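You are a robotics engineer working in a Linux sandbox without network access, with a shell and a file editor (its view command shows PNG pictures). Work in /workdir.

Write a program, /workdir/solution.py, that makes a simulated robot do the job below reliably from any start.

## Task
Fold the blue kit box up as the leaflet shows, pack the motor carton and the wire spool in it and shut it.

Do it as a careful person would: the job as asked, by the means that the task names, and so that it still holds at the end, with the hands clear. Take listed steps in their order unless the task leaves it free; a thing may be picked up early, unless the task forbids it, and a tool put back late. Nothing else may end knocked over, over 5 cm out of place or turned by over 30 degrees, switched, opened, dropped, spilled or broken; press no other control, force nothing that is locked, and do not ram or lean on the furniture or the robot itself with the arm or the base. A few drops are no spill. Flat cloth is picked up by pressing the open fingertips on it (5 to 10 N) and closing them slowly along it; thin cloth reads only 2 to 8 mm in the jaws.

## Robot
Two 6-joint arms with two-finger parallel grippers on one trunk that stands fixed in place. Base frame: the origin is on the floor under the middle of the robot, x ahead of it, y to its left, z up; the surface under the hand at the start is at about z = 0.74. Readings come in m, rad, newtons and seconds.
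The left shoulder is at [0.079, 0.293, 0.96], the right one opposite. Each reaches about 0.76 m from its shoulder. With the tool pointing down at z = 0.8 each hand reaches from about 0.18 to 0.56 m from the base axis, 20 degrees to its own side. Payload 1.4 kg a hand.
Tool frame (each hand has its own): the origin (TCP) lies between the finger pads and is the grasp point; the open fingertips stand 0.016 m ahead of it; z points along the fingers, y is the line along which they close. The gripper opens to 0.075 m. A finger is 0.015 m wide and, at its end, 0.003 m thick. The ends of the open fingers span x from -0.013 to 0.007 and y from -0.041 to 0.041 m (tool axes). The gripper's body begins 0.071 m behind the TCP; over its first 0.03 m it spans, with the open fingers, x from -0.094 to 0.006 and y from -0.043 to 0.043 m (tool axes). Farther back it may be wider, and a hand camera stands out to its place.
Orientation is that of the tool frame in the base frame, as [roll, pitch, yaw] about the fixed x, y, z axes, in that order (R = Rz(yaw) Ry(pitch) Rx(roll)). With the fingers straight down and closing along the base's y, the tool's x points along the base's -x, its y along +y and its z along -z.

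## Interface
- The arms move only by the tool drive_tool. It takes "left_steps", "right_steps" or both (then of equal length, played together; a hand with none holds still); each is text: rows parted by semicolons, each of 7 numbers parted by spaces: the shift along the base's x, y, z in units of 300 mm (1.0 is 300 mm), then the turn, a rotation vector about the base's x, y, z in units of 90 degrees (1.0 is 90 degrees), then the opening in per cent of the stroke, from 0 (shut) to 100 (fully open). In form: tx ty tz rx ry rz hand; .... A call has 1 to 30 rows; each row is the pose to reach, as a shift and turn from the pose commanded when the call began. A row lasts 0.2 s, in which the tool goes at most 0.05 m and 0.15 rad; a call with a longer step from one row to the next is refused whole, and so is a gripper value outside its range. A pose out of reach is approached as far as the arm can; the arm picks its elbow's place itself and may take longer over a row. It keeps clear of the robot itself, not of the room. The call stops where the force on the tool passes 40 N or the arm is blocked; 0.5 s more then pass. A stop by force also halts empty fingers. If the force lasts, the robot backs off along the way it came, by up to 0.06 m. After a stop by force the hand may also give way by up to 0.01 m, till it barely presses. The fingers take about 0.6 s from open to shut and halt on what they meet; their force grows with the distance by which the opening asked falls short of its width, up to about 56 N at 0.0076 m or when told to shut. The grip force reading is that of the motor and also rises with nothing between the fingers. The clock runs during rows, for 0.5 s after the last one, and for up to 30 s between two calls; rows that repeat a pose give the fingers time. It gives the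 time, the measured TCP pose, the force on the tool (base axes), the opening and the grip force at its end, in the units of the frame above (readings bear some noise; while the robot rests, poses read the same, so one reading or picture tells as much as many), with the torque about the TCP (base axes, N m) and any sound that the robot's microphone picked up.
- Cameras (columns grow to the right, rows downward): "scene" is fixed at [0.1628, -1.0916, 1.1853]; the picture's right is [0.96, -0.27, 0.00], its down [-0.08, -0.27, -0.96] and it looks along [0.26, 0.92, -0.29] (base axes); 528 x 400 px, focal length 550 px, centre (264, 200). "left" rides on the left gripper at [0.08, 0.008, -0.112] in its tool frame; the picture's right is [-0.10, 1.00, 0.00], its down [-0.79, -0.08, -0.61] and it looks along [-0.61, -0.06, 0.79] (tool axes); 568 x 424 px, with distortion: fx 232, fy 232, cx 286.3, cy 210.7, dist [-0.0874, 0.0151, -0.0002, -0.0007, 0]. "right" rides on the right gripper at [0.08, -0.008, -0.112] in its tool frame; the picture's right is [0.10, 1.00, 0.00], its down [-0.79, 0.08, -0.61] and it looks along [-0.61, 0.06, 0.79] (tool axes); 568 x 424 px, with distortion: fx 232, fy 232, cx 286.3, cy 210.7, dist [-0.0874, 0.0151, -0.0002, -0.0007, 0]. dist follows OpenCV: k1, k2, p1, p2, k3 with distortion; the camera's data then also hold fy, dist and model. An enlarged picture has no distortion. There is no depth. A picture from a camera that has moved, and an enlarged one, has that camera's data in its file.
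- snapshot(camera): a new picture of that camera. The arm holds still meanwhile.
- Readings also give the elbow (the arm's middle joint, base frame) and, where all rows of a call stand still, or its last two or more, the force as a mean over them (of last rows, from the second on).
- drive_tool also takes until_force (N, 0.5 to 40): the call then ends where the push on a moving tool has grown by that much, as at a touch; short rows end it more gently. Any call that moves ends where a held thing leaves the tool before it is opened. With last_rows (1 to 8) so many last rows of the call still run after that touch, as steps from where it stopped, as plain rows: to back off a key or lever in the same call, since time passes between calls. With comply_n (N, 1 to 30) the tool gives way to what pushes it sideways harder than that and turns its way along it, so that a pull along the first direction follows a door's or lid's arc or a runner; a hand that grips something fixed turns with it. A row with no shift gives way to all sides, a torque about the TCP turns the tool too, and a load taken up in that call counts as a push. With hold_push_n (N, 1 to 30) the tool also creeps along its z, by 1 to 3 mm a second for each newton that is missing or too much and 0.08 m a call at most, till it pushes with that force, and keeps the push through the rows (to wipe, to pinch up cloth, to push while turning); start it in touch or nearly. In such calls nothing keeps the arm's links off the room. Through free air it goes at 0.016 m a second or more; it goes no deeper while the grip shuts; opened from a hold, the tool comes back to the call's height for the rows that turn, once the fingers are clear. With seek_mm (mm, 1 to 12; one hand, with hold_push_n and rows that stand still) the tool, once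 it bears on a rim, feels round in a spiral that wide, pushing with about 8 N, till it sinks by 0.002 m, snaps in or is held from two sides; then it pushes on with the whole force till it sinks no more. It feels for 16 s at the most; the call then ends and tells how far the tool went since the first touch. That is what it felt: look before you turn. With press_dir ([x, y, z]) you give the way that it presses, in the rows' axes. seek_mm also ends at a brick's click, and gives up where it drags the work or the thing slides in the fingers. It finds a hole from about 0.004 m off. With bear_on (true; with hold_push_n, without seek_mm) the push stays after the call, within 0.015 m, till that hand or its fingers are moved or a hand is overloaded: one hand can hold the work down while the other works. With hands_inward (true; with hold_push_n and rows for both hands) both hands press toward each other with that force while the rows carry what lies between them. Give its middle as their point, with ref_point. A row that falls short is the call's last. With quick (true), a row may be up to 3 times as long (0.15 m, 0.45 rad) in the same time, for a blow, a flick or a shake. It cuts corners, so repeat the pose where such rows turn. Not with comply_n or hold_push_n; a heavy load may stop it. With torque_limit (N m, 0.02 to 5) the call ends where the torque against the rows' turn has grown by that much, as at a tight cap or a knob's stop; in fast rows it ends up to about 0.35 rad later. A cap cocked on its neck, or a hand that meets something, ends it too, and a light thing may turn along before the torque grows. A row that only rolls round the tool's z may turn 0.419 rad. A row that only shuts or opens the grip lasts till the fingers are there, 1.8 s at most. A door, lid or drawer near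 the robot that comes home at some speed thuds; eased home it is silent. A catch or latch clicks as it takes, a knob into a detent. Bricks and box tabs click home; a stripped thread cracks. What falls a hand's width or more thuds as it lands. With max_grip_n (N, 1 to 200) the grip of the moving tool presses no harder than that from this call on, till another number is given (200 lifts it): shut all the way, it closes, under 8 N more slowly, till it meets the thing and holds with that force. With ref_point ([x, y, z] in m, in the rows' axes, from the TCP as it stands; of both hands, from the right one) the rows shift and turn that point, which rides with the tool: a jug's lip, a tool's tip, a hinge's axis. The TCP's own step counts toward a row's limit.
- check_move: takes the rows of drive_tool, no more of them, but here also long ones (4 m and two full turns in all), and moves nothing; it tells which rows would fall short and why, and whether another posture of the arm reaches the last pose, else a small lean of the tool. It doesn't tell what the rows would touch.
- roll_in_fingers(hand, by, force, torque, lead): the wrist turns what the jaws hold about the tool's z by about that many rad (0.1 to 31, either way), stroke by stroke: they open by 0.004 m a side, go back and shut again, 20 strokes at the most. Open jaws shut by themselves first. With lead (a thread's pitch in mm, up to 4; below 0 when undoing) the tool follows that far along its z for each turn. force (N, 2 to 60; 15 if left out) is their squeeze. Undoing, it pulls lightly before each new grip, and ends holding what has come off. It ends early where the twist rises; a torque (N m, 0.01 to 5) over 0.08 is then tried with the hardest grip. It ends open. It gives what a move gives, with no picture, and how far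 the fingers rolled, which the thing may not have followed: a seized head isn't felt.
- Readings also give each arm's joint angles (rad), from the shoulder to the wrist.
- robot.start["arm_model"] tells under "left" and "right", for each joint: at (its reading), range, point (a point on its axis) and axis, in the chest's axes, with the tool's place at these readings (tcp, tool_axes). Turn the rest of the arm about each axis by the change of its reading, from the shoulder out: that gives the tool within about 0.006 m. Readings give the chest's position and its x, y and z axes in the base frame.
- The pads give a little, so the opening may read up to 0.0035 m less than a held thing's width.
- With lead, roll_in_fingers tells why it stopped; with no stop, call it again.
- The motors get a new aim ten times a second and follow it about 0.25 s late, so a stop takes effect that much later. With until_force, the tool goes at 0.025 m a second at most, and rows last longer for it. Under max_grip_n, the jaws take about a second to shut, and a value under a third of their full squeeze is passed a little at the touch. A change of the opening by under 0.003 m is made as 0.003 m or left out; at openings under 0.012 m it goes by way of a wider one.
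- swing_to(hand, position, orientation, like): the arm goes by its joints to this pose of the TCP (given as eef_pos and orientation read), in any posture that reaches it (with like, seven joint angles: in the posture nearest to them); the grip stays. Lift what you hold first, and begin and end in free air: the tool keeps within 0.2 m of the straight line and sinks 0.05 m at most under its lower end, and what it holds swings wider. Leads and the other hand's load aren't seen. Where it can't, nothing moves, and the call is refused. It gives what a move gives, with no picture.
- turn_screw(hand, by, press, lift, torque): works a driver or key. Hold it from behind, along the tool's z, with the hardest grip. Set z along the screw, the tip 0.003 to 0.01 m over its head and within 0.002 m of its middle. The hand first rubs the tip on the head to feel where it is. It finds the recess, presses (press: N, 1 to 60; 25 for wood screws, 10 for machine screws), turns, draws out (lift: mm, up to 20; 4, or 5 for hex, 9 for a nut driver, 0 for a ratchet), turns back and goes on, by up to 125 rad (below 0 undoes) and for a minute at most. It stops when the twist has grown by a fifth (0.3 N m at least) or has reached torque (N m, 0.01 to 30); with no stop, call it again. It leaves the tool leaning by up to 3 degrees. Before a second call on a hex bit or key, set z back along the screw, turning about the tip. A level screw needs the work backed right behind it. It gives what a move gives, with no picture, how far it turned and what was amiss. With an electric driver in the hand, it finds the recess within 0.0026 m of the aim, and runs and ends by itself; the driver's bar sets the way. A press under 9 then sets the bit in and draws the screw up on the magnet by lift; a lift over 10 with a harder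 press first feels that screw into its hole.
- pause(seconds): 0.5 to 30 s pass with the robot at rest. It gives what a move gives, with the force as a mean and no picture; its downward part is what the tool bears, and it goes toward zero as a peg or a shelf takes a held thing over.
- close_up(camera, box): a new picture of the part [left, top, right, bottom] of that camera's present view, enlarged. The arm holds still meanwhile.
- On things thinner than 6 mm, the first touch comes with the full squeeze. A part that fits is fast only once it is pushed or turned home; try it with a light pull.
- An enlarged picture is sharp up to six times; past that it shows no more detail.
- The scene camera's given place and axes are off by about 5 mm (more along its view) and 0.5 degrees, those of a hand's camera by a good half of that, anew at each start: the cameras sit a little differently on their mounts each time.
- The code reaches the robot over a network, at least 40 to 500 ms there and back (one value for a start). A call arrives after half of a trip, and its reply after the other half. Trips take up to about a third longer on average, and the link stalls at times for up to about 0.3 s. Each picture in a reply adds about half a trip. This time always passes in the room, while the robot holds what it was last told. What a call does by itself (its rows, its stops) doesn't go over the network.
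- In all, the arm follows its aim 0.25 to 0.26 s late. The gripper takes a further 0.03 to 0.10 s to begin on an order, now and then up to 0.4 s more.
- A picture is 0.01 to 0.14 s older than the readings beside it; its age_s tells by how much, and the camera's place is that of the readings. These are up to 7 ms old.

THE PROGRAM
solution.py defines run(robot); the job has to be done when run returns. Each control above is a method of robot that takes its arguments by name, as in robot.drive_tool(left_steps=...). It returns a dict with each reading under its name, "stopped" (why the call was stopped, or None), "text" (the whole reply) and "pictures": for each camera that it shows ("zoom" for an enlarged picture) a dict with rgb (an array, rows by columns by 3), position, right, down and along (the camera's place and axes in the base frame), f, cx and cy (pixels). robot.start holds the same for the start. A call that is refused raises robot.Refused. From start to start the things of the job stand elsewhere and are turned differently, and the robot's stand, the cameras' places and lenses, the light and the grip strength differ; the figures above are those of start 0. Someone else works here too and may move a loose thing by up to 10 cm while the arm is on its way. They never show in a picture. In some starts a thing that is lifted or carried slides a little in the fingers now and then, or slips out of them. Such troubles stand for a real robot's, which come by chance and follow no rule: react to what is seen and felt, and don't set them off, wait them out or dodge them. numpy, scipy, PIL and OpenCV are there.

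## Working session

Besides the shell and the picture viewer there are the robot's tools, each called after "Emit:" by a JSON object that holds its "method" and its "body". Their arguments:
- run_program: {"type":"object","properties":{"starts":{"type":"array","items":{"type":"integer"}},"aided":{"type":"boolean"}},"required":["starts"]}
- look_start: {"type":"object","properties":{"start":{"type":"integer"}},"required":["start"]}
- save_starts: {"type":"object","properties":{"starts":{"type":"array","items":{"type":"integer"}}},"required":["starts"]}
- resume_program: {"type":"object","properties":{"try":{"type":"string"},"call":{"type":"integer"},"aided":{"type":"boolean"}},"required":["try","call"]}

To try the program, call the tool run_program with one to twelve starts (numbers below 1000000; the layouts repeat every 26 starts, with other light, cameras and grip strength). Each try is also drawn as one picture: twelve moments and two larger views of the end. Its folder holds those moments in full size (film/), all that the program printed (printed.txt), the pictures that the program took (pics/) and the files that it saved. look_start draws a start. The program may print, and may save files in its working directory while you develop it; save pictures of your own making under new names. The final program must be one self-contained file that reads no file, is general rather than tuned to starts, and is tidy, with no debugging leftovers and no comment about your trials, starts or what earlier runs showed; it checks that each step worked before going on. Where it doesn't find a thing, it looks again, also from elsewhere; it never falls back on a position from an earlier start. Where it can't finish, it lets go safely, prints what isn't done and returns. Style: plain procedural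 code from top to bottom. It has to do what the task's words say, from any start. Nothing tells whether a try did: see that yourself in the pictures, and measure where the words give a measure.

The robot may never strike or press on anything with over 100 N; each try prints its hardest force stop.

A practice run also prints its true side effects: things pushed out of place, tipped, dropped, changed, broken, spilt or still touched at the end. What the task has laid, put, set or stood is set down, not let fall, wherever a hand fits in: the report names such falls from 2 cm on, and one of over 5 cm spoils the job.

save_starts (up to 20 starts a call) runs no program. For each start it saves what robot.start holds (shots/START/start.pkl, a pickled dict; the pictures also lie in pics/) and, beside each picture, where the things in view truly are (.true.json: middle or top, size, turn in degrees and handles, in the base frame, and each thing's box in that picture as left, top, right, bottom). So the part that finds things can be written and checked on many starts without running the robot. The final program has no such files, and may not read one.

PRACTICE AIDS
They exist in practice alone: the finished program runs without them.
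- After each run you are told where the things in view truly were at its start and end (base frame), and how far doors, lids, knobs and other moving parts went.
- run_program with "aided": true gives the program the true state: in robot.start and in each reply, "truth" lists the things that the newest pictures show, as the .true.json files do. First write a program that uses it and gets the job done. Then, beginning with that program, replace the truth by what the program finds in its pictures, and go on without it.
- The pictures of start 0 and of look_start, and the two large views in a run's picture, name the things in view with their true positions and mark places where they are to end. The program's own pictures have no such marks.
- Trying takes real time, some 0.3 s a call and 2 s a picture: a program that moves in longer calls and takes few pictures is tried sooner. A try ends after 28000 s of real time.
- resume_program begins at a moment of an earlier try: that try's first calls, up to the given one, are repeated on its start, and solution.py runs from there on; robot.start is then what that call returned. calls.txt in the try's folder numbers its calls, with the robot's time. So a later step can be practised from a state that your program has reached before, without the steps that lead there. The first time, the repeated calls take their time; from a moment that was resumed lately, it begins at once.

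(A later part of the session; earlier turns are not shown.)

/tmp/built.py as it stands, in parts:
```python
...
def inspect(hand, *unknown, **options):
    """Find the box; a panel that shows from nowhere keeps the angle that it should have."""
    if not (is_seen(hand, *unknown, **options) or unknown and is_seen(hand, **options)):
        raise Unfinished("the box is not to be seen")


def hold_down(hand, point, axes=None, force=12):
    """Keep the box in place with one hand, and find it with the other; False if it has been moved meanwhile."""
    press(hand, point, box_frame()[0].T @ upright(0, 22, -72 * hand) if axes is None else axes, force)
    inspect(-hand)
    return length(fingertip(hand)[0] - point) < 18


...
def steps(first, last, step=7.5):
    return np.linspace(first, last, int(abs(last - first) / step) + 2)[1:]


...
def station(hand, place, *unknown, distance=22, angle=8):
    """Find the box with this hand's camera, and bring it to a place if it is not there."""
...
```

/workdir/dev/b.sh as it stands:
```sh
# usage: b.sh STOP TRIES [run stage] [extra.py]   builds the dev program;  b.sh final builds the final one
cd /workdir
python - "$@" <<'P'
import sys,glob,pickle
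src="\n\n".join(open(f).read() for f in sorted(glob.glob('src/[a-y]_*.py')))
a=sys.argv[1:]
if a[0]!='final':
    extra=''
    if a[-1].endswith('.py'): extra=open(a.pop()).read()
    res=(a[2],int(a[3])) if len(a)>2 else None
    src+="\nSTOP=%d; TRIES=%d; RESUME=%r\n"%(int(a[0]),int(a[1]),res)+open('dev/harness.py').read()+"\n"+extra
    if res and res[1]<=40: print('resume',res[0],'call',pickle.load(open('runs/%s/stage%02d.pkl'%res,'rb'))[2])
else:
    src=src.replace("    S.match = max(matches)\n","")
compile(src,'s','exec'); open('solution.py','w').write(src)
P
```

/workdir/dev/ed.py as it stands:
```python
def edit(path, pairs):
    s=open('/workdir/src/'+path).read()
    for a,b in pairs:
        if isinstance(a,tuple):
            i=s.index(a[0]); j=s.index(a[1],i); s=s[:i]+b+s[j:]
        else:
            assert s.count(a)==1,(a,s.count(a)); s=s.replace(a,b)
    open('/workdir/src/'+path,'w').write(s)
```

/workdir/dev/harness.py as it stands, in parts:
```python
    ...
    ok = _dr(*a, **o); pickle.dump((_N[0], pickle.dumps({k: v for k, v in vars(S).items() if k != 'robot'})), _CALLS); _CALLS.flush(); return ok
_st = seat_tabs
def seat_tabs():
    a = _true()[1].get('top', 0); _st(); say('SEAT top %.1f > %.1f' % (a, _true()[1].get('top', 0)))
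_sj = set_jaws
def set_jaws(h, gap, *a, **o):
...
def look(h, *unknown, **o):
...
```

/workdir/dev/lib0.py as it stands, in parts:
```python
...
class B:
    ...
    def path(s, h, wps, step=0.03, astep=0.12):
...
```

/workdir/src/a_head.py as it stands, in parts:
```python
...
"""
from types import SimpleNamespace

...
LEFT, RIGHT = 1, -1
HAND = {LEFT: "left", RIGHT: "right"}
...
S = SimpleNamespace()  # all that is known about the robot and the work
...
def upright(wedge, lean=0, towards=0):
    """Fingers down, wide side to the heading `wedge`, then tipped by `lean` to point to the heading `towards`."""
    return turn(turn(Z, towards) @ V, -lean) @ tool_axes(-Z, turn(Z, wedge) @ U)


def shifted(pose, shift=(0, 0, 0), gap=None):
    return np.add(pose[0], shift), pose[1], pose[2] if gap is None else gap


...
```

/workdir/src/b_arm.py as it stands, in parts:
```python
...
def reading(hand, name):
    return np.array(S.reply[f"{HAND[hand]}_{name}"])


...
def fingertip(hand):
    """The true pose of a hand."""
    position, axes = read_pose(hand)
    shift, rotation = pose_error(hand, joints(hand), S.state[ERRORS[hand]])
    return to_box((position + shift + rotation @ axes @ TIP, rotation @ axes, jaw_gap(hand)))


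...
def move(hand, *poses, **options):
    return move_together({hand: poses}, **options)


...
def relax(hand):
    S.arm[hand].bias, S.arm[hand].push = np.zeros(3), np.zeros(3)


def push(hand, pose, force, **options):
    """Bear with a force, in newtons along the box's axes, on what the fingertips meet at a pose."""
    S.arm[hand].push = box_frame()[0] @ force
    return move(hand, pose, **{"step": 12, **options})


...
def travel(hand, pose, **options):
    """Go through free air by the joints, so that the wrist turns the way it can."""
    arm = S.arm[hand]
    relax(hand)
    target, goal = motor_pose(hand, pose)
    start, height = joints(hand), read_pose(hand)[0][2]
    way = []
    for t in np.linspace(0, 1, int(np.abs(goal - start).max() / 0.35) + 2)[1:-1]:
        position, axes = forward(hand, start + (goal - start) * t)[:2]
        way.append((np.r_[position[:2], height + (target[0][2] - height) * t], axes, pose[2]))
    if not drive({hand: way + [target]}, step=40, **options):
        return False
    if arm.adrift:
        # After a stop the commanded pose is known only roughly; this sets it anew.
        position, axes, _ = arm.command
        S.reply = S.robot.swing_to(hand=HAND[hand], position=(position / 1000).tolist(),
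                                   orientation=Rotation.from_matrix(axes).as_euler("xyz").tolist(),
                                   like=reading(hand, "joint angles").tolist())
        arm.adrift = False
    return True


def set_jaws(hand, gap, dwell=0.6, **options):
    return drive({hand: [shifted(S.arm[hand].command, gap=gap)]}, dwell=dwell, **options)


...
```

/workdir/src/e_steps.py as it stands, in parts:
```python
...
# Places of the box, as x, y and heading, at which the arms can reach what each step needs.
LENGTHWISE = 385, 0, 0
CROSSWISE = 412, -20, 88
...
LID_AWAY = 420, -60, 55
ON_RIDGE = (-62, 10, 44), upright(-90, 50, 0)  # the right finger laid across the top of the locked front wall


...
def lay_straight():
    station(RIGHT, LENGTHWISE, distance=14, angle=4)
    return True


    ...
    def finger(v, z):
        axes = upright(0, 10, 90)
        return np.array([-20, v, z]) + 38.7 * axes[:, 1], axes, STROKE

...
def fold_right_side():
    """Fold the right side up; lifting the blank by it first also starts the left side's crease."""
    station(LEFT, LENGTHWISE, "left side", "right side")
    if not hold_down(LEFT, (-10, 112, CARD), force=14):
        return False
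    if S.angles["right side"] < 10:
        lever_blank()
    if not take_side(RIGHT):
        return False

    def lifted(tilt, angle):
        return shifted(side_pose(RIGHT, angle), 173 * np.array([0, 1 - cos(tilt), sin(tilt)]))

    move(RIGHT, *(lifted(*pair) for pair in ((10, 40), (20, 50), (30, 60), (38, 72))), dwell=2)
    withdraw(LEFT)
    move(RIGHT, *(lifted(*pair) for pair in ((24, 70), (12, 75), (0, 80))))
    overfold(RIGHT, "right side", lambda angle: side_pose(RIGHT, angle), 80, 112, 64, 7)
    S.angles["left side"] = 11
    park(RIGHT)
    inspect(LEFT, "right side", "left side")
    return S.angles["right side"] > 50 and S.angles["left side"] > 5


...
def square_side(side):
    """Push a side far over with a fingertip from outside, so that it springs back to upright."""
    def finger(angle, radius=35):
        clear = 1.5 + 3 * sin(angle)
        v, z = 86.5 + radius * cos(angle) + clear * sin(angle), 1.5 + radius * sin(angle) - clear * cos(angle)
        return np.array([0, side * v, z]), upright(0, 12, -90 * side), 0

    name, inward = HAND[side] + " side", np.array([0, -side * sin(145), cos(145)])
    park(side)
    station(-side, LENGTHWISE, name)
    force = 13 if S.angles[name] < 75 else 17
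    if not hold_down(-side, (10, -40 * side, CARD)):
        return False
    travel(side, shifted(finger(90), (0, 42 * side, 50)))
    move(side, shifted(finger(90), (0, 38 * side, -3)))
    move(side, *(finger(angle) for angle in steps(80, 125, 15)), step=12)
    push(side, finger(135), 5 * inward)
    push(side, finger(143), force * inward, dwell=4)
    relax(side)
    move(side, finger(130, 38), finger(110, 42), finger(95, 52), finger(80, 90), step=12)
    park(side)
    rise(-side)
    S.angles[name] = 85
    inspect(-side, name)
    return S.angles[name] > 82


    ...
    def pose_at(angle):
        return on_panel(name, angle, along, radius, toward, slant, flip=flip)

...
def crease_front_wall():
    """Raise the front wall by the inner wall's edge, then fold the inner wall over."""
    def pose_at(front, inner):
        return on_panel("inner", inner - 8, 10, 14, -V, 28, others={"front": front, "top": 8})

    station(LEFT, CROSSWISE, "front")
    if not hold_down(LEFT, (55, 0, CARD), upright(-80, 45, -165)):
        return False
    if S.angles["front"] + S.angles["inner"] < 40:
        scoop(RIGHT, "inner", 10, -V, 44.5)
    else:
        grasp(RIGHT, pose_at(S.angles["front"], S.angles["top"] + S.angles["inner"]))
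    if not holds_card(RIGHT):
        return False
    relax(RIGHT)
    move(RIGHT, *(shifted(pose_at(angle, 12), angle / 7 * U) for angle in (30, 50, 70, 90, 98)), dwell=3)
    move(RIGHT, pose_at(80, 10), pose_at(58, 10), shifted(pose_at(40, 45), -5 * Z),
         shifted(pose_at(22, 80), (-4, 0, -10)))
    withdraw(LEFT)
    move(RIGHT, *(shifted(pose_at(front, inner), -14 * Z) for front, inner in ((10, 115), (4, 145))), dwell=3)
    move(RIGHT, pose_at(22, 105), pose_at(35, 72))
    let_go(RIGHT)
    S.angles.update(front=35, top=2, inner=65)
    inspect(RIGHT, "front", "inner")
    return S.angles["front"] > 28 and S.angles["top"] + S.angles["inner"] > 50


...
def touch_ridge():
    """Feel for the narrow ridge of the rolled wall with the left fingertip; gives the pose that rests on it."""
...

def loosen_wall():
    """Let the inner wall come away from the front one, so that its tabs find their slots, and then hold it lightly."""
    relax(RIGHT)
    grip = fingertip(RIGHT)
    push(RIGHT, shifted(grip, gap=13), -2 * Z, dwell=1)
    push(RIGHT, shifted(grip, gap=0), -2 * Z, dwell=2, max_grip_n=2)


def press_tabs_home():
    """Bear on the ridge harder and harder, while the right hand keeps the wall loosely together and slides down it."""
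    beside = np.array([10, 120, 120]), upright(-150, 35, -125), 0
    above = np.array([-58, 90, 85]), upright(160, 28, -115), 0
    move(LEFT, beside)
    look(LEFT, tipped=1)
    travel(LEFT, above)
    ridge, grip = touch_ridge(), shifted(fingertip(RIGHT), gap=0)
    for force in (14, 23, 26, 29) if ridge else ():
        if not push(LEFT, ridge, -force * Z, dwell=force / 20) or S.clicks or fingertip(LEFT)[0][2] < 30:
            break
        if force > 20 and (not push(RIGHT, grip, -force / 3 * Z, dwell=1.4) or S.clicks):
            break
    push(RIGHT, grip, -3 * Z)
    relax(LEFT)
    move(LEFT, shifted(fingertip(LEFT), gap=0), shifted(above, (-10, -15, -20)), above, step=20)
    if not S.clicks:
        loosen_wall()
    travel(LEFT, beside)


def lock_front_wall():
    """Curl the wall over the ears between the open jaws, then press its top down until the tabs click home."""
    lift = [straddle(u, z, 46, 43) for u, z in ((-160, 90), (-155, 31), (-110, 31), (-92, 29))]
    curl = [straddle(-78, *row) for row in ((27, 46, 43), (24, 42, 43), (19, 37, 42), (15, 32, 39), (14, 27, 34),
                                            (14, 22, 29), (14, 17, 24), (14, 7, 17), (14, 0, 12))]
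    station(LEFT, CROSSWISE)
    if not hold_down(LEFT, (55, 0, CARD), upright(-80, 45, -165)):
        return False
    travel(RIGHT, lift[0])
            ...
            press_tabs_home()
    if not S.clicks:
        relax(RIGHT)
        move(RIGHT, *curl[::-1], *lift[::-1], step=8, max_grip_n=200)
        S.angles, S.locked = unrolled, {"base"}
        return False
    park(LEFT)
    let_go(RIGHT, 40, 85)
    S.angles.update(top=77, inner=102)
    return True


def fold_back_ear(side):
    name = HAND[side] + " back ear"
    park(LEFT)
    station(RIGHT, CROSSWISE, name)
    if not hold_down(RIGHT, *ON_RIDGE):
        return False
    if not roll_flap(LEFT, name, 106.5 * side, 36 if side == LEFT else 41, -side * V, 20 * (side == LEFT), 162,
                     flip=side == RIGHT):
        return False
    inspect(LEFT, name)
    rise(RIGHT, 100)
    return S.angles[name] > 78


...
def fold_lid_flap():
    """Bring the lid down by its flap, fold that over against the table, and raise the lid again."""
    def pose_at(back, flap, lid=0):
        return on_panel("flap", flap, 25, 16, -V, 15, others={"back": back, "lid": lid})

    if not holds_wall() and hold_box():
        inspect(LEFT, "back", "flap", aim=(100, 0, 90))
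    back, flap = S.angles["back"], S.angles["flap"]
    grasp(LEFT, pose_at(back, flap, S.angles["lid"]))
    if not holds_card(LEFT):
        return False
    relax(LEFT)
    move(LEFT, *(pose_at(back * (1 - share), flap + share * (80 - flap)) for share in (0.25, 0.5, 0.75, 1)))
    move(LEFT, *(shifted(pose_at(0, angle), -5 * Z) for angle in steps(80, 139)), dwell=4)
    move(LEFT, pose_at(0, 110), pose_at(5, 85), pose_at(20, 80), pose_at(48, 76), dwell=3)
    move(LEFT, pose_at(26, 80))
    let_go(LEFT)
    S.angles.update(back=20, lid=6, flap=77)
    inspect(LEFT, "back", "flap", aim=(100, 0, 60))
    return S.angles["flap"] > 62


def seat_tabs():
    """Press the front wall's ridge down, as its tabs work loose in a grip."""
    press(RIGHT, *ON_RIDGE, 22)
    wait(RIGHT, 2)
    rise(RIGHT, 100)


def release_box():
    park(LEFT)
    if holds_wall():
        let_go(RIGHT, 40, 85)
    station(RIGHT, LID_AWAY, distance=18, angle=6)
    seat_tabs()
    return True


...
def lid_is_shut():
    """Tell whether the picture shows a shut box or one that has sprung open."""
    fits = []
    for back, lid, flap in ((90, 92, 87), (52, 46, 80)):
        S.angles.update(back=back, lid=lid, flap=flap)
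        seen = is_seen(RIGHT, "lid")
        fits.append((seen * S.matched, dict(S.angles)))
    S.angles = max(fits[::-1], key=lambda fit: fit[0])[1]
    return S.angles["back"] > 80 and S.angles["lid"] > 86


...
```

View /tmp/m.png

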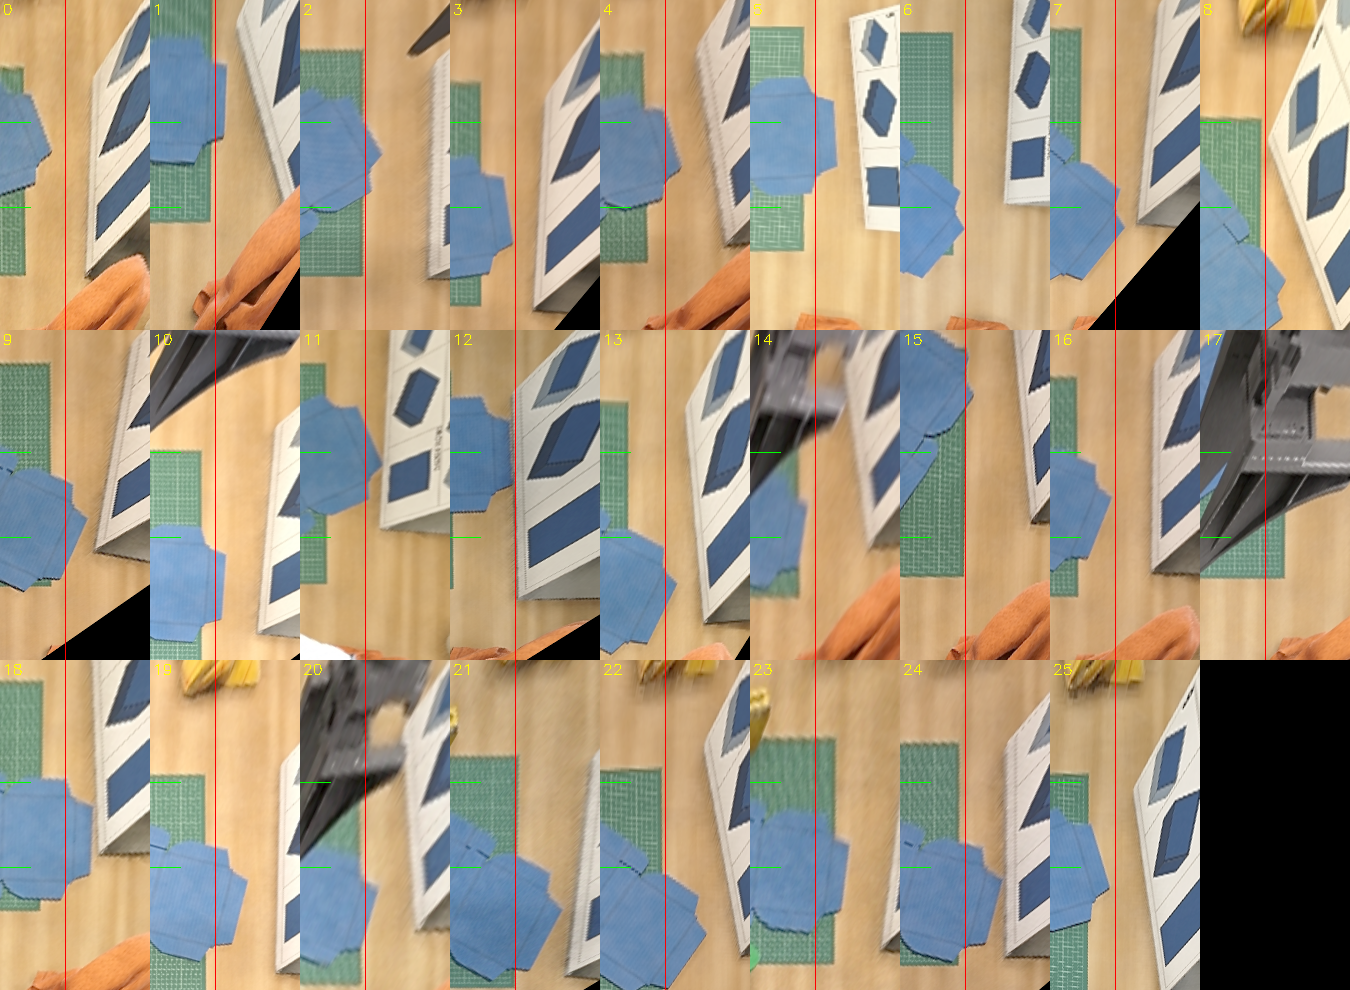

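```bash
cd /workdir; cat > /tmp/e1.py <<'E'
import sys; sys.path.insert(0,'dev')
from ed import edit
edit('b_arm.py',[(('    if arm.adrift:\n        # After','def set_jaws'),'''    if arm.adrift:
        # After a stop the commanded pose is known only roughly; this sets it anew.
        position, axes, _ = arm.command
        with suppress(S.robot.Refused):
            S.reply = S.robot.swing_to(hand=HAND[hand], position=(position / 1000).tolist(),
                                       orientation=Rotation.from_matrix(axes).as_euler("xyz").tolist(),
                                       like=reading(hand, "joint angles").tolist())
            arm.adrift = False
    return True


''')])
edit('a_head.py',[('from types import','from contextlib import suppress\nfrom types import')])
edit('e_steps.py',[
('LENGTHWISE = 385, 0, 0','LENGTHWISE = 400, 0, 0'),
('    station(RIGHT, LENGTHWISE, distance=14, angle=4)','    station(RIGHT, LENGTHWISE)'),
('    station(LEFT, LENGTHWISE, "left side", "right side")','    station(LEFT, LENGTHWISE, "left side", "right side", distance=13, angle=5)'),
('    force = 13 if S.angles[name] < 75 else 17\n',''),
('push(side, finger(143), force * inward, dwell=4)','push(side, finger(143), 16.5 * inward, dwell=4)'),
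('''    S.angles[name] = 85
    inspect(-side, name)
    return S.angles[name] > 82''','''    S.angles.update({name: 85, HAND[side] + " front ear": -9, HAND[side] + " back ear": -9})
    inspect(-side)
    return S.angles[name] > 81'''),
(('def loosen_wall','def lock_front_wall'),'''def press_tabs_home():
    """Bear on the ridge while the right jaws open and shut on the wall, which sweeps the tabs over their slots."""
    beside = np.array([10, 120, 120]), upright(-150, 35, -125), 0
    above = np.array([-58, 90, 85]), upright(160, 28, -115), 0
    move(LEFT, beside)
    look(LEFT, tipped=1)
    travel(LEFT, above)
    ridge, grip = touch_ridge(), shifted(fingertip(RIGHT), gap=0)
    if ridge and push(LEFT, ridge, -14 * Z):
        for force in (23, 24, 26, 27):
            push(RIGHT, shifted(grip, gap=13), -Z, dwell=0.6)
            if S.clicks or not push(LEFT, ridge, -force * Z, dwell=1.4) or fingertip(LEFT)[0][2] < 30:
                break
            set_jaws(RIGHT, 0, 1.6, max_grip_n=7)
            if S.clicks or not push(RIGHT, grip, -9 * Z, dwell=1) or S.clicks:
                break
        push(RIGHT, grip, -2 * Z, dwell=1, max_grip_n=7)
    relax(LEFT)
    move(LEFT, shifted(fingertip(LEFT), gap=0), shifted(above, (-10, -15, -20)), above, step=20)
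    travel(LEFT, beside)


'''),
('''    loosen_wall()
    note_slide''','''    relax(RIGHT)
    push(RIGHT, shifted(fingertip(RIGHT), gap=0), -3 * Z)
    note_slide'''),
('''    station(RIGHT, LID_AWAY, distance=18, angle=6)
    seat_tabs()
''','''    station(RIGHT, LID_AWAY, distance=18, angle=6)
'''),
(('def seat_tabs','def release_box'),''),
('    seat_tabs()\n',''),
('ON_RIDGE = (-62, 10, 44), upright(-90, 50, 0)  # the right finger laid across the top of the locked front wall\n',''),
('hold_down(RIGHT, *ON_RIDGE)','hold_down(RIGHT, (-62, 10, 44), upright(-90, 50, 0), 22)'),
('''def fold_back_ear(side):
''','''def fold_back_ear(side):
    """Fold a back ear in; the finger that holds the box by its front wall also seats that wall's tabs fully."""
'''),
('S.angles.update(top=77, inner=102)','S.angles.update(top=84, inner=95)'),
('steps(80, 139)','steps(80, 124)'),
('pose_at(0, 110), pose_at(5, 85), pose_at(20, 80), pose_at(48, 76), dwell=3)\n    move(LEFT, pose_at(26, 80))','pose_at(0, 105), pose_at(5, 85), pose_at(20, 76), pose_at(48, 70), dwell=3)\n    move(LEFT, pose_at(26, 72))'),
('flap=77)','flap=69)'),
('S.angles["flap"] > 62','S.angles["flap"] > 55'),
('(52, 46, 80)','(52, 46, 70)'),
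])
E
python /tmp/e1.py; python - <<'E'
s=open('/workdir/dev/harness.py').read()
i=s.index('_st = seat_tabs'); j=s.index('_sj = set_jaws'); s=s[:i]+s[j:]
open('/workdir/dev/harness.py','w').write(s)
E
python dev/dry.py 5 16 2>&1 | cut -c1-140 | head -30; sh dev/b.sh 24 3
```

```text
5 fold_right_side:1124>take_side>scoop r   BODY 22
6 fold_left_side:1148>overfold l GAP 21  
9 fold_front_ear:1199>roll_flap>grasp>settle l   BODY 20
9 fold_front_ear:1199>roll_flap>grasp>set_jaws l   BODY 20
9 fold_front_ear:1199>roll_flap>overfold l   BODY 24
10 fold_front_ear:1199>roll_flap>grasp>settle r   BODY 23
10 fold_front_ear:1199>roll_flap>grasp>set_jaws r   BODY 23
15 fold_back_ear:1330>roll_flap>grasp>travel l  REACH -0.01 j2 
15 fold_back_ear:1330>roll_flap>grasp>settle l  REACH 0.09 j2 
15 fold_back_ear:1330>roll_flap>overfold>let_go l  REACH 0.05 j2 
```

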